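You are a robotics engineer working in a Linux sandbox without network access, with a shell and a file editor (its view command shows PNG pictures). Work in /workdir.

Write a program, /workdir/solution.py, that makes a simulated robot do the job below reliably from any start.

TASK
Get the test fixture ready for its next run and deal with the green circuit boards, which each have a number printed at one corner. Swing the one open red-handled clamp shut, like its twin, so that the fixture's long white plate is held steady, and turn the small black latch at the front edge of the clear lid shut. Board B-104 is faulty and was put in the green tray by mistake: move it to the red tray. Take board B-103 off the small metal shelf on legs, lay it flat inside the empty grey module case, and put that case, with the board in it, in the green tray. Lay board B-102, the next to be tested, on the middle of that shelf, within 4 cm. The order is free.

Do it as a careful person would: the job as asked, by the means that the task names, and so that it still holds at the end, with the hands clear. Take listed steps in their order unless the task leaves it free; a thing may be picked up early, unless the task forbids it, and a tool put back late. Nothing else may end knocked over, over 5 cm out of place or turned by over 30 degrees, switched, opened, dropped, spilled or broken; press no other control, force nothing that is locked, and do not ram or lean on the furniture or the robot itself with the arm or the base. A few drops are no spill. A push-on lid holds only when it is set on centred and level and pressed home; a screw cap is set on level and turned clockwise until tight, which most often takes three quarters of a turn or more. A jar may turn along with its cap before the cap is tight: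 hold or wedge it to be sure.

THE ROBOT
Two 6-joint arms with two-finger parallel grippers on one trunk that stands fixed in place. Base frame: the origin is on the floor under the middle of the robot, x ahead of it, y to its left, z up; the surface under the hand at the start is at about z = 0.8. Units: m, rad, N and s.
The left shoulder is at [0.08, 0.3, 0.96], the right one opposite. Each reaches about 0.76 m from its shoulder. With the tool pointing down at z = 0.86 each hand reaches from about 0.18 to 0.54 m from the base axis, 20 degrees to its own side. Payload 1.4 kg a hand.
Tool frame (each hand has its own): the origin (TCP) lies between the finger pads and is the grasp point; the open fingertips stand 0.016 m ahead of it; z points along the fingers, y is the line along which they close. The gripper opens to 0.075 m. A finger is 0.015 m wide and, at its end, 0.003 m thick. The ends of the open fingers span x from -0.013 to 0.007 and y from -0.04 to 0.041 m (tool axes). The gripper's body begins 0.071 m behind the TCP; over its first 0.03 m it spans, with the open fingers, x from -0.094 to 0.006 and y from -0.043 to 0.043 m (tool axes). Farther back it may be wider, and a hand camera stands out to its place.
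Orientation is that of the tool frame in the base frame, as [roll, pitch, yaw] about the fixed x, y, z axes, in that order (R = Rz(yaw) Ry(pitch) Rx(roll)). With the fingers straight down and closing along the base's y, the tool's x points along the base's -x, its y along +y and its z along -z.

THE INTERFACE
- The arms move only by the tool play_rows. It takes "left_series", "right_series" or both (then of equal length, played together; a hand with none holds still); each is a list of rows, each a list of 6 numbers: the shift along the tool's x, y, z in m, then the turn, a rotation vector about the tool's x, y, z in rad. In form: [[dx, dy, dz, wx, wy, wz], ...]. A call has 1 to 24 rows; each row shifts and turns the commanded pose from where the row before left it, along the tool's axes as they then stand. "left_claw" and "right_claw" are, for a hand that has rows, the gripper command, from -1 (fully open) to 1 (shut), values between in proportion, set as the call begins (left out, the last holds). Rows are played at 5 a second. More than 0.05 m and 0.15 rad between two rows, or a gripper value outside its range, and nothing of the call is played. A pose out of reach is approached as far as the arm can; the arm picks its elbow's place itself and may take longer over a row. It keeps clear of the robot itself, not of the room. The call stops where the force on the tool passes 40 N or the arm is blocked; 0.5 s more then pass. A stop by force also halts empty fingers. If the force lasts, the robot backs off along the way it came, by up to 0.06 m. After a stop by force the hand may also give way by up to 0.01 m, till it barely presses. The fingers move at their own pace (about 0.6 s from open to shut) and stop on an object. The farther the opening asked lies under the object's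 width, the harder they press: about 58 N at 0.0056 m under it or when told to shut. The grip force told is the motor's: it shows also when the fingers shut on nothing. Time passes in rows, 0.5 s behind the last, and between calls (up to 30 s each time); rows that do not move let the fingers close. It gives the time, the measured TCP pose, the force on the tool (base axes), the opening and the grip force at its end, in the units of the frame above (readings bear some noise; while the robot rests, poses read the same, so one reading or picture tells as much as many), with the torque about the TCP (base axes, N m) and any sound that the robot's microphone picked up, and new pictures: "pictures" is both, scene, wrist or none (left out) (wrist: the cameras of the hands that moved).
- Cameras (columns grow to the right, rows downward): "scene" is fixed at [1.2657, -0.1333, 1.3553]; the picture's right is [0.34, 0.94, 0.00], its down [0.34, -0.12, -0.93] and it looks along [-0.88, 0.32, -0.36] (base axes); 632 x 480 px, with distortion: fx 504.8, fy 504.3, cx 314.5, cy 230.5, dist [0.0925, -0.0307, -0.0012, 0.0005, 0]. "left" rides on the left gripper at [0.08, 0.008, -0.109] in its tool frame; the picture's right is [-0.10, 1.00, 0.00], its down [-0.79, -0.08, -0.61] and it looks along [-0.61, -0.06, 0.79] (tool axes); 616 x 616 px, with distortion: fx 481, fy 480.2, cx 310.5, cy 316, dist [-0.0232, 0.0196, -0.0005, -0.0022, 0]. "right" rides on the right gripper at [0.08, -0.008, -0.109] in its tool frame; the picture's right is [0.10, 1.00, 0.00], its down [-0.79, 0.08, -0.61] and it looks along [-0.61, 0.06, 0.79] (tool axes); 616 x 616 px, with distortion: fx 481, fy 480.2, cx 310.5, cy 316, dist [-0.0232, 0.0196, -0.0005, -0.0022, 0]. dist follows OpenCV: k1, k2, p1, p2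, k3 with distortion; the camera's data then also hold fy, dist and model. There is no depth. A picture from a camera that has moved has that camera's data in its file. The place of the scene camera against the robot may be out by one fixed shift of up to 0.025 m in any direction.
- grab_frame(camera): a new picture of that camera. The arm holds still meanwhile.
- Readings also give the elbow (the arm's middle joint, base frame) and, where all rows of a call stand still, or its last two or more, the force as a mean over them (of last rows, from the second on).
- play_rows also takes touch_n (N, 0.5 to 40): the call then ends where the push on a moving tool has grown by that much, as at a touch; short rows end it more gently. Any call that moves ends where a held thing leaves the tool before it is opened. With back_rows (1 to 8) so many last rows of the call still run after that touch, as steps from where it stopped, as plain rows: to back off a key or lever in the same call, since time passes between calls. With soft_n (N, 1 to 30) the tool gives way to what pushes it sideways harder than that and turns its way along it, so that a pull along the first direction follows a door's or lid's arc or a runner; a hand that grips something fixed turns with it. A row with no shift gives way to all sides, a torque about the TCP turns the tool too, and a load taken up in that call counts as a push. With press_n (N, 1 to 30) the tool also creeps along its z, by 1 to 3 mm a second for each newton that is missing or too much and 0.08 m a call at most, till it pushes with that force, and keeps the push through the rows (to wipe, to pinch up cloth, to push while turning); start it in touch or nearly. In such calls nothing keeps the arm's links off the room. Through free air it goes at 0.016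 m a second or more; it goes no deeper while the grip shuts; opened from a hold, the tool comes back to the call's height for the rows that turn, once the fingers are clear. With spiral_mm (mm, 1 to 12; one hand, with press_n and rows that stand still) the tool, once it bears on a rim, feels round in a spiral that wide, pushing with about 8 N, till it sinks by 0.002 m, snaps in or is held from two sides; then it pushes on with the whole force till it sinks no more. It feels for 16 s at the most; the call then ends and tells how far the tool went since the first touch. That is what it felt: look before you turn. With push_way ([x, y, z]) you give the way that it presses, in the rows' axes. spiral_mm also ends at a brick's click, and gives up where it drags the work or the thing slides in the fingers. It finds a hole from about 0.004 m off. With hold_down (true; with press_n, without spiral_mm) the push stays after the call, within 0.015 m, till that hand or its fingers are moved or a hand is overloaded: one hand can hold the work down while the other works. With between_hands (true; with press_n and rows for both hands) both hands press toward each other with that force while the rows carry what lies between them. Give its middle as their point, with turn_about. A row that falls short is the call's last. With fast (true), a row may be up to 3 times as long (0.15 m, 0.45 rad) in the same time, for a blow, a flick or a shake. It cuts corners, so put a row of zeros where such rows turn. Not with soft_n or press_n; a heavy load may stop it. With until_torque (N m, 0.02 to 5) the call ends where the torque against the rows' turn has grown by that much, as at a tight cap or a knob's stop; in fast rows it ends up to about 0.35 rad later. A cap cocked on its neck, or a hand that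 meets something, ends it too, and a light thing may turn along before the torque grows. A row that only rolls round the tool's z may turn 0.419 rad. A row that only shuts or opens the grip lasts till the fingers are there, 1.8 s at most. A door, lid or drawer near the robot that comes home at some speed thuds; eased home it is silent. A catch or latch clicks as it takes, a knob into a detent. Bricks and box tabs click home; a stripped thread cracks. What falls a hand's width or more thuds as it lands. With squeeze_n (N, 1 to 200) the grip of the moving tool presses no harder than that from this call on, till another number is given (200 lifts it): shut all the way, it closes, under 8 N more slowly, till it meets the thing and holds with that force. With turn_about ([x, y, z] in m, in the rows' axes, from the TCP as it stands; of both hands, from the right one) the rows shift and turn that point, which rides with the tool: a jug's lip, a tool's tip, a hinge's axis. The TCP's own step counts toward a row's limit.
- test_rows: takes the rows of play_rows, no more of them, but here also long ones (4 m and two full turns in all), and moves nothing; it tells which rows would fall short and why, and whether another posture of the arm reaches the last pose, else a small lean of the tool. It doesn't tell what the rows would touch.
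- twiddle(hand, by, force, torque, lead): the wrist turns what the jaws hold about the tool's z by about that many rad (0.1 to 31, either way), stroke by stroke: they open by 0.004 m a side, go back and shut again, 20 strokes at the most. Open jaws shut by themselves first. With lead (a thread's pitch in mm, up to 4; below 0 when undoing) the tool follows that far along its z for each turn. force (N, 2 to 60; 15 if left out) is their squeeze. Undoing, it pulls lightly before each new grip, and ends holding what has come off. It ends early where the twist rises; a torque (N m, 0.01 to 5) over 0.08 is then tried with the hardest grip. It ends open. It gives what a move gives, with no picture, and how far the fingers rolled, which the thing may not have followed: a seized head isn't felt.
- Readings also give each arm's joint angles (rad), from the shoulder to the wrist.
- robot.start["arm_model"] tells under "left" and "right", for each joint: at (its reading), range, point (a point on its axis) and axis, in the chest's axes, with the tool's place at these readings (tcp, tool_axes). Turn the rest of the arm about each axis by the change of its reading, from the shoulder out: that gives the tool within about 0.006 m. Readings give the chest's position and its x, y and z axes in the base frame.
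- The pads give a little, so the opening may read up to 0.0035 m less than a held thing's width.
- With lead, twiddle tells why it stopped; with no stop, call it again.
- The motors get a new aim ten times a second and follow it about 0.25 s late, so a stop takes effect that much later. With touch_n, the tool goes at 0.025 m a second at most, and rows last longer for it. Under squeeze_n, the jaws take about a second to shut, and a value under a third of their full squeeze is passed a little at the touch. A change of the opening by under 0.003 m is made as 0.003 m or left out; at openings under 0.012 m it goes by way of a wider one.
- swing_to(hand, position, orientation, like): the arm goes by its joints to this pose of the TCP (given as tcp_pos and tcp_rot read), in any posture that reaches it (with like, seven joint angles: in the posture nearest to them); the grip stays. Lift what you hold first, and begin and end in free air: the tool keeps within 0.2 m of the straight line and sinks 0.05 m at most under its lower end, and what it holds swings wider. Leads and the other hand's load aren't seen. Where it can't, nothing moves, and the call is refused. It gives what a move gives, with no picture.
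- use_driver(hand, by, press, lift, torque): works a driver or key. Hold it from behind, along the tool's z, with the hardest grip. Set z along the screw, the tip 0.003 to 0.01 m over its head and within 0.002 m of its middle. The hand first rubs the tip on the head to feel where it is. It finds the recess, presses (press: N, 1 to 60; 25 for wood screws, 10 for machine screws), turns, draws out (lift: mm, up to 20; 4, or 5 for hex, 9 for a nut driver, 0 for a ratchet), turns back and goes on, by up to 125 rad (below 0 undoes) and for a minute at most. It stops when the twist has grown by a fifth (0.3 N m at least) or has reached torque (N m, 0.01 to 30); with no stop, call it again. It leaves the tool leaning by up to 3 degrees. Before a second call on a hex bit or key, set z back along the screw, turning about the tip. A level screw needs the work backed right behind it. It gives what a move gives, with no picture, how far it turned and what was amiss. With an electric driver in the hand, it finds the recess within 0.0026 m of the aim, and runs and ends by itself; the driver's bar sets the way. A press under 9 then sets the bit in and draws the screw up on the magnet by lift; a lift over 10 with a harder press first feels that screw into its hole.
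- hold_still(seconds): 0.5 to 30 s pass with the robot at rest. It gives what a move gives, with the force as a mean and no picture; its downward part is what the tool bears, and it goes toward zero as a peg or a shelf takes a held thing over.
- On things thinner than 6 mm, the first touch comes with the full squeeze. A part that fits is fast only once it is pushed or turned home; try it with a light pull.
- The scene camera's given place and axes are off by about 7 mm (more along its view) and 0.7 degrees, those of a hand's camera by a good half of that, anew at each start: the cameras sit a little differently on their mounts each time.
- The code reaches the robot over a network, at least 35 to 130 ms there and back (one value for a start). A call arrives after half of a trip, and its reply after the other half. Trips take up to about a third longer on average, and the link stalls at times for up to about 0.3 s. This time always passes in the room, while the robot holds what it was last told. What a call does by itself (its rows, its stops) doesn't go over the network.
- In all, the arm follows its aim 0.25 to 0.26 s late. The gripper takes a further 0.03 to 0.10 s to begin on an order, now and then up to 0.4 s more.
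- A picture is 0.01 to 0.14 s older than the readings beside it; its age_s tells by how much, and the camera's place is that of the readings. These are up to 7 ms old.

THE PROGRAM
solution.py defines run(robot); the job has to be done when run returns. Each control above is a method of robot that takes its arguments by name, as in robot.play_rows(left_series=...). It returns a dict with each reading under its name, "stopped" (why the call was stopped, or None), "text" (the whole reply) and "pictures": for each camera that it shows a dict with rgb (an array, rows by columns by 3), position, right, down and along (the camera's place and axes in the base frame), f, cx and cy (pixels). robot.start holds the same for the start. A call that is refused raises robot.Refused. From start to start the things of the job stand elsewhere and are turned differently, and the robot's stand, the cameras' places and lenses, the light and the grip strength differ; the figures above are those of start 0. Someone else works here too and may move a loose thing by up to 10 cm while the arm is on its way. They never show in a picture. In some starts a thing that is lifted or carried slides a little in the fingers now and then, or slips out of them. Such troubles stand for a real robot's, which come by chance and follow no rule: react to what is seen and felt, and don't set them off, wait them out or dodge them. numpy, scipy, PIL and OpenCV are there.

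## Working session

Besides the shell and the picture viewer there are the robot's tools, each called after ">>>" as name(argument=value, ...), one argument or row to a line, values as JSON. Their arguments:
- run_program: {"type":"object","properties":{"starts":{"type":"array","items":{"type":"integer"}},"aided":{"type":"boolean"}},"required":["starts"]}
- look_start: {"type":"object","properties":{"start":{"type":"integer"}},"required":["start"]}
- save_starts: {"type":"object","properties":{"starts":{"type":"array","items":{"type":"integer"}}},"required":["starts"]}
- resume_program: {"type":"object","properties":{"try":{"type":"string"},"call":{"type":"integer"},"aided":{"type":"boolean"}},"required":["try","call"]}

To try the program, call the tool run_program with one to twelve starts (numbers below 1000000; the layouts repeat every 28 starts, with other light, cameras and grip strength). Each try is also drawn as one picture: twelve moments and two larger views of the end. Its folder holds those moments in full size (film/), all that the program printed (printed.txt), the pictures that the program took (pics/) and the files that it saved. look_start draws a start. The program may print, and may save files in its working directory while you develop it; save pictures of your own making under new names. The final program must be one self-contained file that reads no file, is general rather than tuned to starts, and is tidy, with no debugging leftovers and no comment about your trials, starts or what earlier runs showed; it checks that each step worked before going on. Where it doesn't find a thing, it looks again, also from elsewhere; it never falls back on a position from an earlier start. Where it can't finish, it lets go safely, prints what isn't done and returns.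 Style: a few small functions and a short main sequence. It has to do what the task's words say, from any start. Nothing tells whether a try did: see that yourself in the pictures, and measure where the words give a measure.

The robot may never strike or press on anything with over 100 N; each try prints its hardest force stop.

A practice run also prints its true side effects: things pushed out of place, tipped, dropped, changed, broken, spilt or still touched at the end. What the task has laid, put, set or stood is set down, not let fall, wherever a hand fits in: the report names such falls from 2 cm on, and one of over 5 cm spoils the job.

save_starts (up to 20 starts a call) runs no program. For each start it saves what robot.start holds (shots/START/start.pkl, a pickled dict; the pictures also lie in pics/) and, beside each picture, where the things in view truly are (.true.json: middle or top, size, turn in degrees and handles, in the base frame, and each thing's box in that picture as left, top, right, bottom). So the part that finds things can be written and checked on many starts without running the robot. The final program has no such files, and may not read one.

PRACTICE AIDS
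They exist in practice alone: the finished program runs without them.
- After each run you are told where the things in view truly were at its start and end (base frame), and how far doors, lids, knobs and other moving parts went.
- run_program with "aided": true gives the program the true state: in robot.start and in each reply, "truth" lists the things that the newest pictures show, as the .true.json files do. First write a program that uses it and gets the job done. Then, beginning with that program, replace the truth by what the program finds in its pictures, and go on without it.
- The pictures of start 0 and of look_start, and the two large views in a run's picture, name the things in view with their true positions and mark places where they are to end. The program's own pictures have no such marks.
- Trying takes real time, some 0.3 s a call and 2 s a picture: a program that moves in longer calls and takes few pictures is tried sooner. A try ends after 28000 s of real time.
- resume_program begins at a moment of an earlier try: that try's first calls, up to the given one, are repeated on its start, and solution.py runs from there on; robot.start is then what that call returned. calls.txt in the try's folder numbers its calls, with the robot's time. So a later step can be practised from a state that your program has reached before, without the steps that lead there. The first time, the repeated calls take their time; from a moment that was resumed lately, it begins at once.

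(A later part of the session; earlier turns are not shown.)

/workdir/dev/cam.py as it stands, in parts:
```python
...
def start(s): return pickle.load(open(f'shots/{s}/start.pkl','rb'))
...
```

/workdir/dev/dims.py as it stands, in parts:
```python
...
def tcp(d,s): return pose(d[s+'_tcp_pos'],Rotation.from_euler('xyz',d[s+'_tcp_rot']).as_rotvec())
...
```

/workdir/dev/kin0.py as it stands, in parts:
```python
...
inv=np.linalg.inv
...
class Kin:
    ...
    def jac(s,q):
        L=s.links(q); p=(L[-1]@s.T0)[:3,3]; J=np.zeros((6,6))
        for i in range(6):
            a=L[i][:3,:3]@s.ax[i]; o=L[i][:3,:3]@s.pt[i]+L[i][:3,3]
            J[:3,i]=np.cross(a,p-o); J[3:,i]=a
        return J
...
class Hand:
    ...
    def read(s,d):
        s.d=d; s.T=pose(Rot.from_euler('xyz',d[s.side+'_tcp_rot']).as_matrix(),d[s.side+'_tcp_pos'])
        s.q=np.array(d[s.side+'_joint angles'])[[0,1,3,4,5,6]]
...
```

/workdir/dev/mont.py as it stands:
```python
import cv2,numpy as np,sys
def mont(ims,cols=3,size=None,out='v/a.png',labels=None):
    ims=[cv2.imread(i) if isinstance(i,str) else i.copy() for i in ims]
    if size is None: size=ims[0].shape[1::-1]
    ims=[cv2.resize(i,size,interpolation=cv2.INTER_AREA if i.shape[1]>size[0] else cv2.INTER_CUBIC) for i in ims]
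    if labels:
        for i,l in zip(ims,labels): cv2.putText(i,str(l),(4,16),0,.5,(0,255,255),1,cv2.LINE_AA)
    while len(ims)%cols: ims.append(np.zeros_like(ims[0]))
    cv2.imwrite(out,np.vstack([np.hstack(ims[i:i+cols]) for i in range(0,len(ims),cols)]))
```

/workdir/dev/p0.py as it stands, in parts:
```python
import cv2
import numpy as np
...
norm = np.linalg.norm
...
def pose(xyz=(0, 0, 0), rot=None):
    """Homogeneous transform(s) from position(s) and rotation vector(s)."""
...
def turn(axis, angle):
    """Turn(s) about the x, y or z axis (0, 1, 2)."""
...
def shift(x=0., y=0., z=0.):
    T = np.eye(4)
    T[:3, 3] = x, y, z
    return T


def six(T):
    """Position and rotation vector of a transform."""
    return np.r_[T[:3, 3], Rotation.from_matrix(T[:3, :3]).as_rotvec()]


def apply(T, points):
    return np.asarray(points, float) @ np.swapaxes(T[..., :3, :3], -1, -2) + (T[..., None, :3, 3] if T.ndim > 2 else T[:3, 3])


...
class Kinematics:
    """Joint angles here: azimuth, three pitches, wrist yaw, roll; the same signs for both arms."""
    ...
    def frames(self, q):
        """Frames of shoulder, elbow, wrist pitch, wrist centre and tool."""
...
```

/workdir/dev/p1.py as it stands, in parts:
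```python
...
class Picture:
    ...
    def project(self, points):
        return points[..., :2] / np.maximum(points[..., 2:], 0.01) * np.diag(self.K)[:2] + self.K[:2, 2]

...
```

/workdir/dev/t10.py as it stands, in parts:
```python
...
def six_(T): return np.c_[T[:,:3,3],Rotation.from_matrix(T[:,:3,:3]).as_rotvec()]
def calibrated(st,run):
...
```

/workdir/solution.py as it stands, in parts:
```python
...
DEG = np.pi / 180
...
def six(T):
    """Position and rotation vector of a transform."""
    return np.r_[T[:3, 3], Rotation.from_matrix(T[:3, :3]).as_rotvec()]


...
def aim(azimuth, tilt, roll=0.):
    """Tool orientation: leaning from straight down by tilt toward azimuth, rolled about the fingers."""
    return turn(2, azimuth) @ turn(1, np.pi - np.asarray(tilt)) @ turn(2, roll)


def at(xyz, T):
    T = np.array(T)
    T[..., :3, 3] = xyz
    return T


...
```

```bash
cd /workdir; cat > dev/t11.py <<'E'
from t10 import *
for run,st in (('004_start11',11),('004_start12',12),('003_start0',0)):
    log=pickle.load(open(f'runs/{run}/log.pkl','rb')); d0=pickle.load(open(f'shots/{st}/start.pkl','rb'))
    for side in('left','right'):
        k=Kinematics(d0,side)
        L=[l for l in log if l['side']==side and side in l['d'].get('pictures',{}) and 'left_tcp_pos' in l['d']]
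        T=np.array([tcp(l['d'],side) for l in L]); P=np.array([l['d']['pictures'][side]['position'] for l in L])
        A=np.concatenate([T[:,:3,:3],np.tile(np.eye(3),(len(T),1,1))],2).reshape(-1,6); b=(P-T[:,:3,3]).ravel()
        x=np.linalg.lstsq(A,b,rcond=None)[0]; print(st,side,x*1000,(A@x-b).std()*1000, 1000*six(inv(tcp(d0,side))@Picture(d0['pictures'][side],0).read)[:3])
        if st==12 and side=='right':
            for t,p in zip(T,P): print(1000*apply(inv(t),p), t[:3,3], Rotation.from_matrix(t[:3,:3]).as_euler('xyz'))
E
python3 dev/t11.py
```

```text
11 left [  80.22    7.82 -109.08   -0.22   -0.17    0.11] 0.16945993197157164 [  80.7     7.53 -109.05]
11 right [  79.98   -7.87 -109.52   -0.05    1.08   -0.24] 0.16056216418097463 [  80.13   -6.56 -109.31]
12 left [  80.16    7.86 -109.13   -0.06    0.39    0.07] 0.16574165784669068 [  80.18    8.06 -109.22]
12 right [  79.95   -7.94 -109.64    0.69   -1.03   -0.27] 0.15906379747410065 [  79.44   -8.99 -109.36]
[  79.26   -9.1  -109.3 ] [ 0.3  -0.3   1.02] [-3.14  0.16 -3.14]
[  80.62   -8.84 -109.06] [ 0.37 -0.21  0.9 ] [-2.76  0.41 -2.2 ]
[  80.68   -8.33 -110.04] [ 0.4  -0.28  1.  ] [-3.13  0.36 -1.62]
[  79.38   -8.72 -109.23] [ 0.35 -0.24  1.  ] [ 3.1   0.37 -3.03]
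[  78.88   -8.38 -108.8 ] [ 0.38 -0.21  0.95] [3.14 0.35 2.3 ]
[  80.21   -9.27 -109.45] [ 0.33 -0.28  0.97] [-3.14  0.61 -2.52]
[  80.74   -8.84 -109.7 ] [ 0.4  -0.23  0.97] [-3.14  0.15 -1.85]
[  80.85   -8.86 -109.66] [ 0.4  -0.23  0.9 ] [ 3.14  0.28 -1.67]
[  78.85   -8.9  -109.06] [ 0.52 -0.    1.07] [2.51 0.43 2.45]
[  80.94   -8.65 -109.33] [ 0.5  -0.    1.09] [-2.58  0.51 -1.54]
[  78.91   -8.66 -109.17] [0.54 0.01 1.05] [2.53 0.41 2.25]
[  79.13   -8.76 -109.42] [ 0.5  -0.01  1.08] [2.57 0.54 2.61]
[  80.86   -8.81 -109.56] [ 0.48 -0.    1.11] [-2.63  0.61 -1.84]
[  79.15   -8.69 -109.31] [ 0.5  -0.01  1.09] [2.64 0.59 2.77]
[  81.14   -8.38 -109.27] [0.52 0.05 1.04] [-2.41  0.33 -1.5 ]
[  80.82   -8.71 -109.68] [ 0.26 -0.04  0.91] [-3.14  0.23 -1.75]
[  81.49   -7.62 -109.51] [ 0.23 -0.05  0.9 ] [-2.88  0.13 -0.76]
[  80.61   -9.24 -109.46] [ 0.23 -0.09  0.93] [-3.14  0.66 -2.12]
[  81.18   -8.76 -109.53] [ 0.26 -0.05  0.99] [ 3.14  0.19 -1.78]
[  81.1    -8.28 -109.93] [ 0.28 -0.09  0.94] [-3.04  0.52 -0.92]
[  78.9    -8.4  -109.74] [ 0.3  -0.07  0.96] [ 3.14 -0.18  2.6 ]
[  80.23   -9.25 -109.4 ] [ 0.23 -0.08  1.  ] [ 3.13  0.32 -2.28]
0 left [  80.14    7.91 -109.31   -0.01   -0.41   -0.15] 0.17815345840223076 [  80.08    7.85 -109.33]
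0 right [  80.14   -8.06 -109.37   -0.89    1.3     0.09] 0.1503462793946263 [  80.61   -6.66 -109.5 ]
```

```bash
cd /workdir; cat > dev/t12.py <<'E'
from t10 import *
def tips_of(pics,mount,tips):
    grey=np.max([p.rgb.mean(2) for p in pics],0); found=[]
    for u,v in pics[0].project(apply(inv(mount),tips)).astype(int):
        w=grey[v-45:v+70,u-45:u+45]; lo,hi=np.percentile(w[-20:],10),np.median(w[:20])
        n,lab=cv2.connectedComponents((w<(lo+hi)/2).astype(np.uint8))
        r,c=np.nonzero(lab==np.bincount(lab[-1][lab[-1]>0]).argmax())
        top=r<r.min()+6
        found.append((u-45+c[top].mean(),v-45+r[top].mean()-3.2))
    return np.array(found)
def solve(pics,mount,tips):
    f=tips_of(pics,mount,tips)
    r=least_squares(lambda t:(pics[0].project(apply(inv(mount@shift(*t)),tips))-f).ravel(),np.zeros(3)); return r.x*1000,np.abs(r.fun).max()
tips=np.array([(.006,s*.039,.016) for s in(-1,1)])
if __name__=='__main__':
  for side in('left','right'):
    X=[]
    for st in range(28):
        d0=pickle.load(open(f'shots/{st}/start.pkl','rb')); p=Picture(d0['pictures'][side],0); mount=inv(tcp(d0,side))@p.read; mount[:3,3]=.0801,.0079*(1 if side=='left' else -1),-.1093
        t,e=solve([p],mount,tips); X.append([*t,e])
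    X=np.array(X); print(X.T); g=X[:,3]<2.5; print(side,g.sum(),X[g].mean(0),X[g].std(0))
  for run,st in (('004_start11',11),('004_start12',12),('003_start0',0)):
    V=calibrated(st,run); d0=pickle.load(open(f'shots/{st}/start.pkl','rb'))
    D=pickle.load(open(f'dev/cal{st}.pkl','rb'))
    for side in('left','right'):
        P=[v for v in V if v[2]['side']==side and v[2]['d'][side+'_finger_gap']>.074]
        mount=inv(tcp(d0,side))@Picture(d0['pictures'][side],0).read; mount[:3,3]=.0801,.0079*(1 if side=='left' else -1),-.1093
        k=Kinematics(d0,side); O=[o for o in D if o['side']==side and o['score']>.62]
        for o in O: o['qq']=k.solve(o['tcp'])[0]; o['L']=np.linalg.cholesky(inv(inv(o['info'])+np.diag([1e-3]*3+[.005]*3)**2)).T
        o={n:np.array([o[n] for o in O]) for n in O[0]}; S=np.array([[.03]*6,[.004]*3+[.01]*3,[.01]*3+[.005]*3])
        def cam(x,q,m): p=x.reshape(3,6)*S; return pose(p[2,:3],p[2,3:])@k.frames(q+p[0])[-1]@m@pose(p[1,:3],p[1,3:])
        f=lambda x:np.r_[np.einsum('nij,nj->ni',o['L'],six_(inv(o['T'])@inv(cam(x,o['qq'],mount))@o['B'])).ravel(),x]
        r=least_squares(f,np.zeros(18),loss='soft_l1',f_scale=2); x=r.x.reshape(3,6)*S; sd=np.sqrt(np.diag(inv(r.jac.T@r.jac))).reshape(3,6)*S
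        print(st,side,len(O),'kin',x[1]*1000,'sd',sd[1]*1000,'tips',solve([v[0] for v in P[:5]],mount@pose(rot=x[1,3:]),tips),'\n    q',x[0]/DEG,'base',x[2]*1000)
E
python3 dev/t12.py
```

```text
[[  1.61   3.36   0.65  -1.48  -4.76  -4.55  -6.85   2.45  -1.14   0.88  -1.48  -1.03  -6.63   0.92   4.66  -5.75   8.88  -1.08  -2.65  -1.76  -0.7   -5.6    4.81   2.83  -1.32  -1.15   1.9    0.27]
 [ -0.06  -4.66   4.67  -1.38   2.71   3.51   9.08  -2.81   0.91   1.03   4.12   4.    13.36  -0.96   0.74  -1.43   0.48  -0.48   4.25  -1.77   0.43   1.34  -2.3    4.44  -4.65  -1.08  -3.96   2.77]
 [ -7.99  25.11  -7.99   1.47   7.05  20.71 -23.68   5.65  -5.11   0.18  16.19   3.64 -30.71   5.19  19.29  16.79  -7.24  -2.97  17.39   3.53   3.18  13.93  22.33  -4.2   -5.33   1.83  14.42   5.52]
 [  1.31  10.91   0.7    0.16   8.54  20.26  11.92   0.86   0.49   0.61  21.86   0.26  14.4    0.09  15.51   8.83   6.67   0.47  21.05   0.07   0.73  20.54   8.96   0.6    0.26   0.08   0.03   0.02]]
left 16 [0.12 0.07 0.69 0.42] [1.47 2.74 5.81 0.35]
[[ -0.64  -2.96   2.35   5.21   1.89   2.22  -4.91   7.36  -3.3   -0.9   -5.68  -0.56  -1.07   1.02  -3.26  -1.53   3.11   0.84  -3.17  -3.88  -3.26   0.75   0.44  -1.68   1.63   1.59  -4.21  -5.07]
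 [ -2.3    1.2    2.63  -1.94  -2.41   0.    -0.35   8.05   2.97   3.51   0.87  -3.48   1.18   1.34   1.8   -0.12   0.42  -4.54   0.39   0.21   2.54  -0.75   0.29  -1.6   -1.7    3.78   2.08  -3.62]
 [  1.46  19.98   2.66 -33.42   2.99   3.24  -6.31  -3.91  21.84   2.79  16.93  -2.19   2.02   7.57   0.67  -7.27   1.72   9.25  18.48  14.54  -1.43  -4.72  -2.1   -3.61   5.51   1.53  21.96   2.98]
 [  0.63  14.49   0.08   0.3    0.53   0.4    0.95  22.18  17.7    0.04  21.79   0.37   1.89   3.82   0.17   0.15   0.59   0.67  21.73  21.29   0.39   0.39   0.62   0.12   0.13   1.46  23.71   0.06]]
right 20 [-0.14 -0.33 -1.21  0.5 ] [2.61 2.34 8.36 0.46]
11 left 20 kin [-0.1   5.09 -0.67 -5.34 -1.9   2.4 ] sd [1.3  1.02 0.83 2.23 5.94 7.53] tips (array([-0.73,  3.38,  3.53]), np.float64(0.21753862631749143)) 
    q [ 0.34  0.79  0.52 -1.32  0.61  1.65] base [  8.74   3.3    0.16   6.01 -13.54  -0.38]
11 right 19 kin [-1.44 -0.02 -5.8   6.22  0.98 -2.62] sd [1.3  0.91 0.77 1.81 5.84 7.53] tips (array([-0.64, -2.58, -2.01]), np.float64(0.09334731909768834)) 
    q [-0.9   1.22 -0.03 -2.81 -3.04 -2.41] base [  6.7   -8.87  -3.6   -6.95 -19.67  -0.1 ]
12 left 17 kin [ -0.09   4.93 -10.79 -11.77   0.87   1.18] sd [1.35 1.17 1.01 2.36 5.87 7.4 ] tips (array([-0.63,  2.45, -5.37]), np.float64(0.4813215435019629)) 
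    q [0.17 0.9  0.15 4.1  0.61 0.18] base [ 35.32   2.6   -8.15   3.08 -18.69  -1.17]
12 right 22 kin [-0.67  3.6  -2.63 -6.62 -3.09 -8.22] sd [1.33 0.82 0.68 1.66 6.27 8.08] tips (array([-0.51,  0.35,  2.06]), np.float64(0.3526825992391309)) 
    q [-0.28  0.93 -0.31  2.9  -0.5  -3.33] base [ 20.46   2.18  -4.81   1.53 -10.04   0.97]
0 left 9 kin [  1.4    2.74 -13.95  -1.08   3.26  -2.54] sd [1.47 1.93 1.94 3.58 6.27 7.79] tips (array([ 1.38, -0.07, -8.01]), np.float64(0.4314221467963648)) 
    q [ 0.16 -0.08 -0.16 -2.83  0.92 -1.58] base [-7.84  4.02 -4.92  2.81 -3.68  0.69]
0 right 2 kin [-0.8   1.64 -0.24  3.    1.99  2.09] sd [3.89 3.87 3.86 9.89 9.69 9.74] tips (array([-0.99, -1.88,  1.58]), np.float64(0.847771372642967)) 
    q [-0.17  0.78 -0.25  1.8  -1.56 -0.08] base [ 4.48 -3.37  1.76  1.6   2.25  0.19]
```

```bash
cd /workdir; mkdir -p src; cp dev/p0.py src/p0.py; python3 - <<'E'
import re
s=open('/workdir/src/p0.py').read()
s=s.replace('''    return np.r_[T[:3, 3], Rotation.from_matrix(T[:3, :3]).as_rotvec()]''','''    rot = Rotation.from_matrix(T[..., :3, :3].reshape(-1, 3, 3)).as_rotvec()
    return np.concatenate([T[..., :3, 3], rot.reshape(T.shape[:-2] + (3,))], -1)''')
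open('/workdir/src/p0.py','w').write(s)
E
cat > src/p1.py <<'E'
from p0 import *

TABLE, SHELF_TOP = 0.8, 0.961


class Shape:
    """A thing's boxes (x0, x1, y0, y1, z0, z1) and level rectangles of edges (x0, x1, y0, y1, z), in mm.

    The first rectangle is its outline. A sixth number, 1 or -1, keeps only the near or the far edges.
    """

    def __init__(self, colour, boxes, rings, piece=12.3):
        self.colour, self.boxes = colour, np.array(boxes, float).reshape(-1, 3, 2) / 1000
        self.half, self.height = np.array(rings[0][1:4:2]) / 1000, rings[0][4] / 1000
        ends, facing = [], []
        for x0, x1, y0, y1, z, *side in rings:
            corners = np.array([(x0, y0, z), (x1, y0, z), (x1, y1, z), (x0, y1, z), (x0, y0, z)], float)
            for a, b in zip(corners, corners[1:]):
                cuts = np.linspace(a, b, int(np.ceil(norm(b - a) / piece)) + 1)
                ends += zip(cuts, cuts[1:])
                facing += [np.cross(b - a, (0, 0, sum(side)))] * (len(cuts) - 1)
        self.ends, self.facing = np.array(ends) / 1000, np.array(facing)

    def hides(self, T, points):
        """Whether the shape at T lies between the camera and each point (all in the camera's frame)."""
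        eye = inv(T)[:3, 3]
        ray = (apply(inv(T), points) - eye)[:, None, :, None] + 1e-12
        t = np.sort((self.boxes + (2e-4, -2e-4) - eye[:, None]) / ray, -1)
        enter, leave = t[..., 0].max(-1), t[..., 1].min(-1)
        return ((enter < leave) & (enter < 1) & (leave > 0)).any(1)


def centred(x, y, *rest):
    return (-x, x, -y, y, *rest)


def walls(x, y, inner_x, inner_y, z):
    return [(-x, x, -y, -inner_y, 0, z), (-x, x, inner_y, y, 0, z), (-x, -inner_x, -y, y, 0, z), (inner_x, x, -y, y, 0, z)]


def tray(colour):
    return Shape(colour, walls(84.7, 74.5, 80.8, 70.9, 21.5),
                 [centred(84.7, 74.5, 21.5, -1), centred(84.7, 74.5, 0, 1), centred(80.8, 70.9, 21.5, 1), centred(80.8, 70.9, 3.4)], 16.3)


CAN, CONNECTOR, LABEL, SOCKET = (-12.9, 32.9, -25.9, 13.9), (-12.3, 22.2, 21.8, 32.3), (-44.8, -10, -34.2, -24.3), (52.5, 69, -13, 13)
BOARD = Shape("green", [centred(47, 36, 0, 2), (*CAN, 2, 17.1), (*CONNECTOR, 2, 10.4), (-40, -21, 12, 20, 2, 11)],
              [centred(47, 36, 2, -1), centred(47, 36, 0, 1), (*CAN, 17.1), (*CAN, 2), (*CONNECTOR, 10.4), (*CONNECTOR, 2), (*LABEL, 2.2)])
CASE_BOXES = walls(52.2, 41.1, 49, 38, 14.5) + [centred(52.2, 41.1, 0, 1.8), (*SOCKET, 0, 13.5)]
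CASE_RINGS = [centred(52.2, 41.1, 14.5), centred(52.2, 41.1, 0, 1), centred(49, 38, 14.5), (*SOCKET, 13.5), (*SOCKET, 0, 1)]
CASE = Shape("grey", CASE_BOXES, CASE_RINGS + [centred(49, 38, 1.8)])
FULL_CASE = Shape("green", CASE_BOXES + [centred(33, 26, 0, 19)], CASE_RINGS)
SHELF = Shape("grey", [centred(64, 63.6, -7.5, 0)], [centred(64, 63.6, 0), centred(64, 63.6, -7.5, 1)], 14)
GREEN_TRAY, RED_TRAY = tray("green"), tray("red")


def sample(image, uv):
    flat = uv.astype(np.float32).reshape(len(uv), -1, 2)
    values = cv2.remap(image, flat[..., 0], flat[..., 1], cv2.INTER_LINEAR, borderMode=cv2.BORDER_REPLICATE)
    return values.reshape(uv.shape[:-1] + image.shape[2:])


class Picture:
    """An undistorted picture of a hand camera, with the joint angles at which it was taken."""

    def __init__(self, data, q, gap):
        self.K = np.array([[data["f"], 0, data["cx"]], [0, data["fy"], data["cy"]], [0, 0, 1]])
        self.rgb = cv2.undistort(data["rgb"], self.K, np.array(data["dist"])).astype(np.float32)
        self.tone = np.sqrt(cv2.GaussianBlur(self.rgb, (0, 0), 0.7) / 255 + 0.02)
        self.q, self.gap, self.free = q, gap, None

    def project(self, points):
        return points[..., :2] / np.maximum(points[..., 2:], 0.01) * np.diag(self.K)[:2] + self.K[:2, 2]

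    def mask_hand(self, mount):
        """Mark what the hand leaves free, and balance the colours on the bright part of that."""
        self.free = np.pad(np.ones(np.subtract(self.rgb.shape[:2], 10), np.float32), 5)
        for side in (-1, 1):
            finger = [(x, side * (self.gap / 2 + y), z) for x0, y1, z in [(-.008, .004, .017), (-.094, .027, -.06)]
                      for x in (x0, .007) for y in (0, y1)]
            body = [(x, side * y, z) for x in (-.094, .007) for y in (-.01, .07) for z in (-.06, -.085)]
            for part in (finger, body):
                hull = cv2.convexHull(self.project(apply(inv(mount), part)).astype(np.int32))
                cv2.fillConvexPoly(self.free, hull, 0)
                cv2.polylines(self.free, [hull], True, 0, 6)
        pixels = self.rgb[self.free > 0][::20]
        self.white = np.median(pixels[pixels.min(1) >= np.percentile(pixels.min(1), 70)], 0)

    def colour(self, points):
        uv = self.project(points)
        r, g, b = (sample(self.rgb, uv)[sample(self.free, uv) > 0.5] / self.white + 0.02).T
        shares = {"red": np.mean(r > 1.4 * g), "green": np.mean(g > 1.12 * np.sqrt(r * b)), "grey": 0.4}
        return max(shares, key=shares.get)


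def edge_contrasts(pic, shape, T, others, reach):
    """For each edge piece in view: the contrast across it, and how it moves (px) with the shape's pose."""
    mid = shape.ends.mean(1)
    a, b = (apply(T, shape.ends[:, i]) for i in (0, 1))
    seen = (((inv(T)[:3, 3] - mid) * shape.facing).sum(1) >= 0) & (norm(pic.project(b) - pic.project(a), axis=1) > 3)
    for points in (0.9 * a + 0.1 * b, 0.1 * a + 0.9 * b):
        seen &= (sample(pic.free, pic.project(points)) > 0.9) & ~shape.hides(T, points)
        for other, where in others:
            seen &= ~other.hides(where, points)
    if seen.sum() < 0.2 * len(seen):
        return None, None
    a, b, mid = pic.project(a[seen]), pic.project(b[seen]), mid[seen]
    normal = (b - a)[:, ::-1] * (1, -1) / norm(b - a, axis=1)[:, None]
    along = a[:, None] + (b - a)[:, None] * np.linspace(0.1, 0.9, 9)[:, None]
    across = np.arange(-reach - 0.5, reach + 1, 0.5)
    tone = sample(pic.tone, along[:, :, None] + normal[:, None, None] * across[:, None]).mean(1)
    moved = pic.project(apply(T @ pose(np.eye(6)[:, :3] * 1e-5, np.eye(6)[:, 3:] * 1e-5), mid))
    pic.dbg = (a, b)  #DEV
    return norm(tone[:, 2:] - tone[:, :-2], axis=2), ((moved - pic.project(apply(T, mid))) * normal).sum(2).T / 1e-5


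def edge_peaks(contrast):
    """Strength (0 to 1) and offset (px) of each local maximum of the contrast."""
    left, mid, right = contrast[:, :-2], contrast[:, 1:-1], contrast[:, 2:]
    strength = np.where((mid > left) & (mid >= right), mid ** 2 / (mid ** 2 + 0.012 ** 2), 0)
    offset = np.arange(mid.shape[1]) - (mid.shape[1] - 1) / 2 + 0.5 * (left - right) / np.minimum(left - 2 * mid + right, -1e-9)
    return strength, np.where(strength > 0, offset / 2, 99)


def likely_step(strength, J, off, spread, width):
    """The change of pose that lays the most edge pieces on peaks, by ever narrower random tries."""
    rng, mean, cov = np.random.default_rng(0), np.zeros(6), np.diag(spread * width) ** 2
    near = np.lib.stride_tricks.sliding_window_view(np.pad(strength, ((0, 0), (12, 12))), 25, 1)
    for blur in np.array((3, 2.5, 2, 1.5, 1.2, 1, 0.8)) * max(width, 0.6):
        table = (near * np.exp(-0.5 * (np.arange(-12, 13) / 2 / blur) ** 2)).max(-1)
        tries = rng.multivariate_normal(mean, cov, 1500)
        column = np.clip(np.rint(2 * tries @ J.T).astype(int) + table.shape[1] // 2, 0, table.shape[1] - 1)
        score = table[np.arange(len(J)), column].sum(1) - 0.3 * (((tries + off) / spread) ** 2).sum(1)
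        best = tries[np.argsort(-score)[:40]]
        mean, cov = best[:10].mean(0), np.cov(best.T) * 1.3
    return mean


Fit = namedtuple("Fit", "score pose information share")
NO_FIT = Fit(0, None, None, 0)


def fit_edges(pic, shape, guess, spread, others=()):
    """The shape's pose in the camera's frame near the guess; the score is the share of its edges that were found."""
    T, spread = guess, np.array(spread)
    for width, blur in ((1, 0), (0.3, 0), (0, 1.5), (0, 1), (0, 0.7), (0, 0.7)):
        contrast, J = edge_contrasts(pic, shape, T, others, 30 if width else 4)
        if J is None:
            return NO_FIT
        (strength, offset), off = edge_peaks(contrast), six(inv(guess) @ T)
        if width:
            step = likely_step(strength, J, off, spread, width)
        else:
            weight = strength * np.exp(-0.5 * (offset / blur) ** 2)
            offset, weight = offset[np.arange(len(J)), weight.argmax(1)], weight.max(1)
            information = 4 * J.T @ (J * weight[:, None])
            step = np.linalg.solve(information + np.diag(spread ** -2), 4 * J.T @ (weight * offset) - off / spread ** 2)
        T = T @ pose(step[:3], step[3:])
    pic.dbgw = weight  #DEV
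    return Fit(weight.mean(), T, information + np.diag([0.05 ** -2] * 3 + [0.5 ** -2] * 3), len(J) / len(shape.ends))


def outline_places(pic, camera, shape, z, count=4):
    """The likeliest places for the shape on a surface at height z, from its outline in views from above."""
    ray, cell, found = camera[:3, :3] @ (0, -0.15, 1), 0.002, []
    centre = camera[:3, 3] + ray * np.clip((z - camera[2, 3]) / min(ray[2], -0.1), 0, 0.6)
    grid = np.stack([*np.mgrid[-150:151, -150:151] * cell, np.full((301, 301), shape.height)], -1)
    nx, ny = np.rint(shape.half / cell).astype(int)
    for yaw in np.arange(0, 180, 5) * DEG:
        frame = shift(*centre[:2], z) @ turn(2, yaw)
        uv = pic.project(apply(inv(camera) @ frame, grid))
        view, free = sample(pic.tone, uv), cv2.erode(sample(pic.free, uv), None)
        gx, gy = (cv2.transform(cv2.Sobel(view, -1, *d) ** 2, np.ones((1, 3))) for d in ((0, 1), (1, 0)))
        sides = []
        for across, along, axis, n, size in ((gx, gy, 0, nx, (2 * ny, 1)), (gy, gx, 1, ny, (1, 2 * nx))):
            line = cv2.blur(np.where(free > 0.9, across / (across + 6 * along + 0.01), 0.25), size)
            line = cv2.dilate(line, np.ones((5, 1) if axis == 0 else (1, 5)))
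            sides += [np.roll(line, n, axis), np.roll(line, -n, axis)]
        score = np.prod(sides, 0) * free
        for i, j in np.argwhere((score == cv2.dilate(score, np.ones((21, 21)))) & (score > 0.02)):
            found.append((score[i, j], frame @ shift(*grid[i, j, :2])))
    places = []
    for _, T in sorted(found, key=lambda f: -f[0]):
        if len(places) < count and all(norm(T[:3, 3] - P[:3, 3]) > 0.02 or abs(T[:3, 0] @ P[:3, 0]) < 0.95 for P in places):
            places.append(T)
    return places


def search(pic, camera, shape, z, others=()):
    """Every good fit of the shape on a surface at about height z, the best first."""
    fits, rim = [], shape.ends[:, 0] * (0.92, 0.92, 1)
    rim = rim[(np.abs(shape.ends[:, 0, :2]) >= shape.half - 1e-4).any(1)]
    for place in outline_places(pic, camera, shape, z):
        guesses = [inv(camera) @ place @ turn(2, flip) for flip in (0, np.pi)]
        if pic.colour(apply(guesses[0], rim)) == shape.colour:
            fit = max((fit_edges(pic, shape, guess, [.005, .005, .008, .04, .04, .04], others) for guess in guesses), key=lambda f: f.score)
            fits += [fit] if fit.score > 0.3 else []
    return sorted(fits, key=lambda f: -f.score)
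E
sed -i 's/^import cv2$/from collections import namedtuple\n\nimport cv2/' src/p0.py
cat > dev/u.py <<'E'
import sys,json,pickle,time,glob; sys.path.insert(0,'/workdir/src'); sys.path.append('/workdir/dev')
from p1 import *
from mont import mont
np.set_printoptions(precision=2,suppress=True,linewidth=200)
def tcp(d,s): return pose(d[s+'_tcp_pos'],Rotation.from_euler('xyz',d[s+'_tcp_rot']).as_rotvec())
def campose(data): return pose(data['position'],Rotation.from_matrix(np.c_[data['right'],data['down'],data['along']]).as_rotvec())
def draw(pic,im=None):
    im=pic.rgb[...,::-1].astype(np.uint8).copy() if im is None else im
    for a,b,w in zip(*pic.dbg,pic.dbgw): cv2.line(im,tuple((a*16).astype(int)),tuple((b*16).astype(int)),(0,int(255*w),255-int(255*w)),1,cv2.LINE_AA,4)
    return im
def things_of(st):
    out=[]
    for c in('scene','left','right'):
        for t in json.load(open(f'/workdir/shots/{st%28}/pics/000_{c}.true.json'))['things']:
            if not any(t['name']==o['name'] and t.get('centre')==o.get('centre') for o in out): out.append(t)
    return out
def truth_poses(things):
    P={}; g=[t for t in things if t['name']=='pass tray']
    for t in things:
        n=t['name']
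        if n=='grey module case': P['case']=pose(t['centre'][:2]+[t['foot_top_z'][0]],[0,0,(t['yaw']+90)*DEG])@shift(-.0085)
        if n in('pass tray','reject tray'): P['green tray' if n[0]=='p' else 'red tray']=pose(t['centre'][:2]+[.8],[0,0,(t['yaw']+90)*DEG])
        if n=='pick-off shelf': P['shelf']=shift(*t['top'])@shift(y=-.011)
        if n=='circuit board':
            z=t['foot_top_z'][0]; P['B-103' if z>.9 else 'B-104' if z>.802 else 'B-102']=pose(t['centre'][:2]+[z],[0,0,t['yaw']*DEG])
    return P
E
cat > dev/t13.py <<'E'
from u import *
from collections import defaultdict
R=defaultdict(list); t0=time.time(); n=0
for run,st in (('004_start11',11),('004_start12',12),('003_start0',0)):
    log=pickle.load(open(f'runs/{run}/log.pkl','rb')); P=truth_poses(things_of(st))
    for i,l in enumerate(log[::2]):
        s=l['side']; d=l['d']
        if s not in d.get('pictures',{}) or 'left_tcp_pos' not in d: continue
        pic=Picture(d['pictures'][s],None,d[s+'_finger_gap']); cam=campose(d['pictures'][s]); pic.mask_hand(inv(tcp(d,s))@cam); n+=1
        for shape,z,names in((BOARD,.801,['B-102','B-104']),(BOARD,.961,['B-103']),(CASE,.8,['case']),(GREEN_TRAY,.8,['green tray']),(RED_TRAY,.8,['red tray']),(SHELF,.961,['shelf'])):
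            if cam[2,3]<z+.05: continue
            fits=search(pic,cam,shape,z); got=set()
            for f in fits:
                W=cam@f.pose; ok=[m for m in names if norm(W[:3,3]-P[m][:3,3])<.035 and (W[:3,0]@P[m][:3,0]>.98 or (shape not in(BOARD,CASE) and (abs(W[:3,0]@P[m][:3,0])>.98 or shape is SHELF)))]
                if ok and ok[0] in got: continue
                got|=set(ok); R[names[0],'hit' if ok else 'false'].append((round(f.score,2),round(f.share,2)))
            for m in names:
                G=inv(cam)@P[m]; uv=pic.project(G[:3,3])
                if m not in got and 60<uv[0]<560 and 40<uv[1]<300 and G[2,3]>0: R[names[0],'miss'].append((st,2*i,round(G[2,3],2),*uv.astype(int).tolist()))
print((time.time()-t0)/n)
for k in sorted(R): print(k,len(R[k]),str([tuple(map(float,x)) for x in sorted(R[k])]).replace(' ',''))
E
python3 dev/t13.py 2>&1 | grep -v Warn
```

```text
1.393685438803264
('B-102', 'false') 61 [(0.31,0.51),(0.31,0.54),(0.32,0.49),(0.32,0.51),(0.33,0.52),(0.34,0.57),(0.34,0.62),(0.35,0.54),(0.35,0.55),(0.35,0.57),(0.36,0.47),(0.37,0.52),(0.37,0.55),(0.37,0.57),(0.38,0.56),(0.38,0.58),(0.39,0.51),(0.39,0.55),(0.4,0.48),(0.4,0.54),(0.42,0.46),(0.42,0.47),(0.42,0.48),(0.42,0.5),(0.42,0.58),(0.43,0.47),(0.44,0.44),(0.44,0.46),(0.44,0.47),(0.44,0.48),(0.44,0.53),(0.45,0.48),(0.45,0.51),(0.45,0.54),(0.45,0.55),(0.45,0.56),(0.46,0.35),(0.47,0.49),(0.47,0.5),(0.48,0.57),(0.49,0.54),(0.5,0.29),(0.5,0.49),(0.5,0.62),(0.51,0.5),(0.51,0.52),(0.51,0.52),(0.52,0.38),(0.52,0.46),(0.52,0.62),(0.54,0.33),(0.54,0.39),(0.54,0.55),(0.57,0.25),(0.57,0.25),(0.57,0.29),(0.57,0.5),(0.59,0.39),(0.59,0.49),(0.63,0.39),(0.68,0.56)]
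('B-102', 'hit') 22 [(0.49,0.52),(0.51,0.58),(0.77,0.45),(0.77,0.46),(0.78,0.62),(0.79,0.43),(0.79,0.56),(0.81,0.62),(0.82,0.5),(0.83,0.47),(0.83,0.56),(0.84,0.47),(0.84,0.59),(0.85,0.62),(0.86,0.53),(0.86,0.54),(0.86,0.56),(0.88,0.59),(0.89,0.42),(0.89,0.62),(0.9,0.54),(0.9,0.59)]
('B-102', 'miss') 21 [(0.0,0.0,0.27,75.0,44.0),(0.0,24.0,0.49,376.0,122.0),(11.0,2.0,0.21,299.0,78.0),(11.0,6.0,0.24,302.0,58.0),(11.0,8.0,0.18,298.0,82.0),(11.0,20.0,0.23,306.0,81.0),(11.0,20.0,0.44,383.0,282.0),(11.0,56.0,0.19,317.0,94.0),(11.0,58.0,0.39,469.0,249.0),(11.0,66.0,0.2,317.0,86.0),(12.0,2.0,0.21,302.0,77.0),(12.0,6.0,0.24,307.0,56.0),(12.0,8.0,0.19,296.0,87.0),(12.0,10.0,0.52,217.0,293.0),(12.0,16.0,0.47,416.0,241.0),(12.0,20.0,0.28,309.0,58.0),(12.0,20.0,0.47,443.0,158.0),(12.0,56.0,0.28,315.0,72.0),(12.0,56.0,0.44,459.0,273.0),(12.0,60.0,0.25,312.0,77.0),(12.0,60.0,0.37,537.0,290.0)]
('B-103', 'false') 8 [(0.5,0.3),(0.51,0.48),(0.52,0.31),(0.54,0.57),(0.55,0.32),(0.61,0.54),(0.62,0.25),(0.64,0.54)]
('B-103', 'hit') 1 [(0.76,0.46)]
('B-103', 'miss') 12 [(0.0,14.0,0.17,304.0,45.0),(11.0,10.0,0.22,280.0,86.0),(11.0,12.0,0.19,286.0,103.0),(11.0,14.0,0.26,315.0,61.0),(11.0,64.0,0.21,333.0,76.0),(12.0,10.0,0.18,309.0,100.0),(12.0,12.0,0.29,296.0,81.0),(12.0,14.0,0.27,304.0,76.0),(12.0,62.0,0.21,305.0,73.0),(12.0,64.0,0.19,300.0,86.0),(12.0,66.0,0.26,330.0,68.0),(12.0,68.0,0.19,343.0,97.0)]
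('case', 'false') 116 [(0.3,0.22),(0.31,0.59),(0.31,0.71),(0.31,0.72),(0.32,0.23),(0.33,0.66),(0.34,0.65),(0.34,0.66),(0.34,0.71),(0.35,0.62),(0.35,0.65),(0.35,0.67),(0.35,0.67),(0.36,0.44),(0.36,0.53),(0.36,0.61),(0.36,0.65),(0.36,0.69),(0.36,0.69),(0.37,0.59),(0.37,0.67),(0.37,0.67),(0.38,0.6),(0.38,0.63),(0.38,0.68),(0.39,0.33),(0.39,0.54),(0.39,0.59),(0.39,0.71),(0.4,0.25),(0.4,0.52),(0.4,0.71),(0.4,0.71),(0.41,0.38),(0.41,0.49),(0.41,0.66),(0.41,0.67),(0.41,0.68),(0.41,0.68),(0.41,0.71),(0.41,0.71),(0.42,0.66),(0.42,0.66),(0.42,0.67),(0.43,0.56),(0.43,0.57),(0.43,0.61),(0.43,0.67),(0.43,0.72),(0.44,0.64),(0.44,0.66),(0.44,0.71),(0.45,0.31),(0.45,0.43),(0.45,0.71),(0.45,0.71),(0.46,0.53),(0.46,0.68),(0.46,0.69),(0.46,0.69),(0.47,0.53),(0.47,0.63),(0.47,0.66),(0.47,0.69),(0.47,0.7),(0.47,0.7),(0.48,0.65),(0.48,0.67),(0.48,0.67),(0.48,0.68),(0.48,0.68),(0.49,0.62),(0.49,0.65),(0.49,0.65),(0.49,0.67),(0.49,0.68),(0.49,0.69),(0.49,0.71),(0.5,0.25),(0.5,0.57),(0.5,0.62),(0.5,0.67),(0.5,0.7),(0.5,0.71),(0.51,0.65),(0.51,0.71),(0.52,0.28),(0.52,0.69),(0.53,0.42),(0.53,0.44),(0.53,0.59),(0.53,0.6),(0.53,0.6),(0.53,0.61),(0.53,0.67),(0.54,0.41),(0.54,0.5),(0.54,0.64),(0.54,0.65),(0.55,0.24),(0.55,0.37),(0.55,0.38),(0.55,0.52),(0.55,0.52),(0.55,0.67),(0.55,0.68),(0.57,0.38),(0.57,0.4),(0.57,0.47),(0.57,0.55),(0.58,0.4),(0.61,0.36),(0.62,0.31),(0.63,0.24),(0.69,0.37),(0.78,0.33)]
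('case', 'hit') 14 [(0.47,0.38),(0.57,0.49),(0.63,0.42),(0.64,0.66),(0.67,0.67),(0.67,0.69),(0.68,0.35),(0.68,0.47),(0.68,0.69),(0.68,0.69),(0.71,0.56),(0.75,0.28),(0.81,0.65),(0.85,0.48)]
('case', 'miss') 3 [(11.0,22.0,0.26,548.0,257.0),(11.0,58.0,0.35,284.0,216.0),(11.0,60.0,0.35,459.0,187.0)]
('green tray', 'false') 51 [(0.31,0.41),(0.33,0.43),(0.38,0.27),(0.4,0.33),(0.4,0.42),(0.43,0.34),(0.46,0.47),(0.47,0.39),(0.47,0.43),(0.48,0.29),(0.48,0.35),(0.48,0.36),(0.48,0.4),(0.5,0.41),(0.5,0.43),(0.51,0.37),(0.51,0.39),(0.52,0.47),(0.53,0.29),(0.53,0.32),(0.53,0.47),(0.55,0.28),(0.55,0.33),(0.55,0.39),(0.56,0.47),(0.56,0.47),(0.57,0.43),(0.58,0.25),(0.59,0.22),(0.59,0.31),(0.59,0.39),(0.59,0.47),(0.6,0.35),(0.6,0.46),(0.61,0.23),(0.62,0.28),(0.63,0.35),(0.63,0.47),(0.66,0.41),(0.67,0.26),(0.67,0.27),(0.67,0.33),(0.7,0.24),(0.71,0.31),(0.71,0.47),(0.76,0.26),(0.76,0.26),(0.76,0.27),(0.77,0.29),(0.8,0.29),(0.83,0.23)]
('green tray', 'hit') 14 [(0.51,0.25),(0.54,0.37),(0.58,0.39),(0.59,0.31),(0.59,0.33),(0.61,0.31),(0.64,0.31),(0.68,0.24),(0.7,0.32),(0.71,0.32),(0.73,0.28),(0.74,0.29),(0.77,0.39),(0.81,0.29)]
('green tray', 'miss') 7 [(11.0,6.0,0.24,301.0,51.0),(12.0,2.0,0.21,301.0,69.0),(12.0,6.0,0.24,307.0,49.0),(12.0,8.0,0.19,296.0,78.0),(12.0,16.0,0.47,416.0,237.0),(12.0,20.0,0.47,441.0,154.0),(12.0,56.0,0.28,315.0,68.0)]
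('red tray', 'false') 17 [(0.35,0.29),(0.43,0.31),(0.44,0.28),(0.46,0.31),(0.47,0.47),(0.47,0.48),(0.48,0.32),(0.5,0.47),(0.54,0.34),(0.54,0.48),(0.55,0.38),(0.55,0.48),(0.62,0.29),(0.62,0.29),(0.62,0.47),(0.63,0.25),(0.65,0.24)]
('red tray', 'hit') 7 [(0.64,0.38),(0.65,0.35),(0.67,0.47),(0.69,0.22),(0.7,0.32),(0.71,0.26),(0.86,0.43)]
('red tray', 'miss') 3 [(0.0,24.0,0.72,317.0,201.0),(11.0,58.0,0.55,368.0,288.0),(11.0,66.0,0.32,114.0,194.0)]
('shelf', 'false') 84 [(0.34,0.38),(0.34,0.42),(0.34,0.44),(0.36,0.38),(0.36,0.45),(0.37,0.51),(0.37,0.62),(0.38,0.38),(0.38,0.42),(0.38,0.42),(0.39,0.38),(0.39,0.62),(0.4,0.47),(0.4,0.47),(0.4,0.47),(0.4,0.51),(0.4,0.51),(0.42,0.45),(0.43,0.4),(0.43,0.41),(0.44,0.69),(0.45,0.59),(0.46,0.53),(0.46,0.75),(0.47,0.53),(0.47,0.59),(0.48,0.57),(0.48,0.72),(0.48,0.75),(0.49,0.57),(0.49,0.75),(0.49,0.75),(0.5,0.6),(0.51,0.51),(0.51,0.56),(0.51,0.75),(0.52,0.51),(0.52,0.56),(0.52,0.56),(0.52,0.59),(0.52,0.75),(0.53,0.53),(0.53,0.55),(0.53,0.56),(0.53,0.59),(0.53,0.75),(0.53,0.75),(0.54,0.38),(0.54,0.56),(0.54,0.59),(0.55,0.45),(0.56,0.49),(0.56,0.57),(0.56,0.59),(0.56,0.75),(0.56,0.75),(0.56,0.75),(0.57,0.44),(0.57,0.45),(0.57,0.54),(0.57,0.55),(0.57,0.61),(0.57,0.66),(0.57,0.75),(0.57,0.75),(0.57,0.75),(0.57,0.75),(0.58,0.4),(0.58,0.61),(0.58,0.62),(0.58,0.62),(0.59,0.42),(0.59,0.51),(0.59,0.66),(0.6,0.51),(0.6,0.53),(0.6,0.71),(0.6,0.72),(0.6,0.75),(0.61,0.68),(0.61,0.68),(0.62,0.74),(0.62,0.74),(0.63,0.72)]
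('shelf', 'hit') 3 [(0.53,0.57),(0.62,0.44),(0.82,0.29)]
('shelf', 'miss') 7 [(0.0,24.0,0.49,60.0,258.0),(11.0,62.0,0.18,273.0,81.0),(11.0,64.0,0.2,375.0,80.0),(12.0,10.0,0.2,360.0,114.0),(12.0,12.0,0.31,264.0,106.0),(12.0,14.0,0.28,263.0,73.0),(12.0,64.0,0.21,268.0,147.0)]
```

```bash
cd /workdir; cat > dev/t14.py <<'E'
from u import *
d0=pickle.load(open('shots/0/start.pkl','rb')); k=Kinematics(d0,'left'); print(k.limits/DEG,k.bend/DEG)
mount=inv(tcp(d0,'left'))@campose(d0['pictures']['left'])
for tilt in (-10,0,10,20,30,40,50):
    R,Z=np.meshgrid(np.arange(.05,.6,.01),np.arange(.9,1.4,.01)); T=at(np.stack([R+.06,R*0+.3,Z],-1),aim(R*0,tilt*DEG))
    q,m=k.solve(T); ok=m>.008
    for r in(.15,.2,.25,.3,.35):
        s=ok&(abs(R-r)<.001)
        if s.any():
            i=np.argmax(np.where(s,Z,0)); t=T.reshape(-1,4,4)[i]; c=t@mount
            def hit(v,z=.8): ray=c[:3,:3]@[0,(v-316)/480,1]; return (c[:3,3]+ray*(z-c[2,3])/ray[2])[0]-.06
            print(tilt,r,round(t[2,3],2),'cam',c[[0,2],3]-[.06,0],'sees r',np.array([hit(10),hit(255)]),'shelf',np.array([hit(10,.96),hit(255,.96)]),q.reshape(-1,6)[i][1:4]/DEG)
E
python3 dev/t14.py
```

```text
[[-173.  148.]
 [ -88.  118.]
 [   2.  175.]
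 [ -88.   88.]
 [ -88.   88.]
 [-118.  118.]] 13.749787533751661
-10 0.15 0.97 cam [0.09 1.09] sees r [0.07 0.2 ] shelf [0.08 0.14] [ -7.89 116.77  81.12]
-10 0.2 0.98 cam [0.14 1.1 ] sees r [0.11 0.25] shelf [0.13 0.19] [  2.86 104.23  82.91]
-10 0.25 0.97 cam [0.19 1.09] sees r [0.17 0.3 ] shelf [0.18 0.24] [13.88 93.81 82.31]
-10 0.3 0.95 cam [0.24 1.07] sees r [0.22 0.34] shelf [0.23 0.28] [25.46 82.7  81.84]
-10 0.35 0.92 cam [0.29 1.04] sees r [0.27 0.38] shelf [0.28 0.32] [38.24 69.69 82.07]
0 0.15 1.0 cam [0.07 1.11] sees r [0.1  0.25] shelf [0.08 0.16] [-16.91 114.36  82.55]
0 0.2 1.01 cam [0.12 1.12] sees r [0.15 0.31] shelf [0.13 0.21] [ -5.82 103.29  82.54]
0 0.25 1.01 cam [0.17 1.12] sees r [0.2  0.36] shelf [0.18 0.26] [ 5.03 92.51 82.46]
0 0.3 1.0 cam [0.22 1.11] sees r [0.25 0.4 ] shelf [0.23 0.31] [16.07 81.63 82.3 ]
0 0.35 0.98 cam [0.27 1.09] sees r [0.3  0.44] shelf [0.28 0.35] [27.79 69.88 82.33]
10 0.15 1.03 cam [0.05 1.12] sees r [0.14 0.33] shelf [0.1  0.19] [-24.52 111.2   83.33]
10 0.2 1.04 cam [0.1  1.13] sees r [0.19 0.39] shelf [0.15 0.25] [-13.47 101.69  81.77]
10 0.25 1.05 cam [0.15 1.14] sees r [0.25 0.44] shelf [0.2  0.31] [-2.31 89.84 82.47]
10 0.3 1.05 cam [0.2  1.14] sees r [0.3  0.49] shelf [0.25 0.36] [ 8.75 78.09 83.15]
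10 0.35 1.03 cam [0.25 1.12] sees r [0.34 0.53] shelf [0.3  0.39] [19.44 69.3  81.26]
20 0.15 1.06 cam [0.04 1.14] sees r [0.2  0.44] shelf [0.12 0.25] [-30.93 107.72  83.22]
20 0.2 1.08 cam [0.09 1.16] sees r [0.25 0.52] shelf [0.18 0.32] [-19.26  96.75  82.51]
20 0.25 1.09 cam [0.14 1.17] sees r [0.31 0.58] shelf [0.23 0.39] [-8.3 86.3 82. ]
20 0.3 1.09 cam [0.19 1.17] sees r [0.36 0.63] shelf [0.28 0.44] [ 2.32 76.32 81.36]
20 0.35 1.09 cam [0.24 1.17] sees r [0.41 0.68] shelf [0.33 0.49] [14.14 62.53 83.33]
30 0.15 1.09 cam [0.03 1.14] sees r [0.27 0.63] shelf [0.16 0.35] [-36.4  104.34  82.06]
30 0.2 1.12 cam [0.08 1.17] sees r [0.34 0.74] shelf [0.23 0.45] [-23.7   91.43  82.27]
30 0.25 1.14 cam [0.13 1.19] sees r [0.4  0.82] shelf [0.29 0.54] [-11.74  78.55  83.19]
30 0.3 1.14 cam [0.18 1.19] sees r [0.45 0.87] shelf [0.34 0.59] [-1.67 70.   81.67]
30 0.35 1.14 cam [0.23 1.19] sees r [0.5  0.92] shelf [0.39 0.64] [ 9.82 57.45 82.73]
40 0.15 1.14 cam [0.02 1.17] sees r [0.39 1.06] shelf [0.23 0.62] [-38.07  94.81  83.26]
40 0.2 1.17 cam [0.07 1.2 ] sees r [0.47 1.2 ] shelf [0.31 0.75] [-25.44  82.37  83.07]
40 0.25 1.18 cam [0.12 1.21] sees r [0.53 1.28] shelf [0.37 0.83] [-15.33  74.28  81.05]
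40 0.3 1.19 cam [0.17 1.22] sees r [0.59 1.36] shelf [0.43 0.91] [-4.03 62.58 81.45]
40 0.35 1.19 cam [0.22 1.22] sees r [0.64 1.41] shelf [0.48 0.96] [ 7.15 50.94 81.91]
50 0.15 1.19 cam [0.01 1.2 ] sees r [0.59 2.38] shelf [0.36 1.43] [-38.36  85.28  83.08]
50 0.2 1.22 cam [0.06 1.23] sees r [0.68 2.61] shelf [0.45 1.66] [-25.8  73.   82.8]
50 0.25 1.24 cam [0.11 1.25] sees r [0.76 2.77] shelf [0.53 1.83] [-13.79  60.45  83.34]
50 0.3 1.24 cam [0.16 1.25] sees r [0.81 2.82] shelf [0.58 1.88] [-4.93 54.27 80.66]
50 0.35 1.24 cam [0.21 1.25] sees r [0.86 2.87] shelf [0.63 1.93] [ 6.1  43.04 80.86]
```

```bash
cd /workdir; df -h . | tail -1; ls runs/004_start11 runs/004_start11/pics | head -20; head -c 600 runs/004_start11/calls.txt; cat runs/004_start11/pics/$(ls runs/004_start11/pics | grep json | sed -n 5p) | head -30; python3 - <<'E'
import sys; sys.path.insert(0,'/workdir/dev')
from mont import mont
mont([f'/workdir/shots/{s}/pics/000_scene.png' for s in (1,2,3,5,8,13)],cols=3,out='/workdir/v/a.png')
E
```

```text
/dev/vda        252G  1.8G   80G   3% /
runs/004_start11:
calls.txt
film
film.png
log.pkl
pics
printed.txt
solution.py

runs/004_start11/pics:
000_left.json
000_left.png
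000_right.json
000_right.png
000_scene.json
000_scene.png
001_left.json
001_left.png
002_right.json
002_right.png
1 2.2 s play_rows
2 4.5 s play_rows
3 10.1 s play_rows
4 11.9 s play_rows
5 16.0 s play_rows
6 18.6 s play_rows
7 23.1 s play_rows
8 25.9 s play_rows
9 29.8 s play_rows
10 32.8 s play_rows
11 34.5 s play_rows
12 39.7 s play_rows
13 42.4 s play_rows
14 47.4 s play_rows
15 52.9 s play_rows
16 53.7 s play_rows
17 56.8 s play_rows
18 60.8 s play_rows
19 64.5 s play_rows
20 69.9 s play_rows
21 71.1 s play_rows
22 74.8 s play_rows
23 80.3 s play_rows
24 84.7 s play_rows
25 90.2 s play_rows
26 92.8 s play_rows
27 95.9 s play_rows
28 101.3 s play_rows
29 102.8 s play_rows
30 108.2 s play_rows
31 109.4{"position": [0.2015, -0.3059, 1.1122], "right": [-0.099, 0.9949, -0.0192], "down": [0.6745, 0.0813, 0.7337], "along": [0.7316, 0.0598, -0.6791], "f": 481.0, "cx": 310.5, "cy": 316.0, "fy": 480.2, "dist": [-0.0232, 0.0196, -0.0005, -0.0022, 0], "model": "radial", "age_s": 0.027}
```

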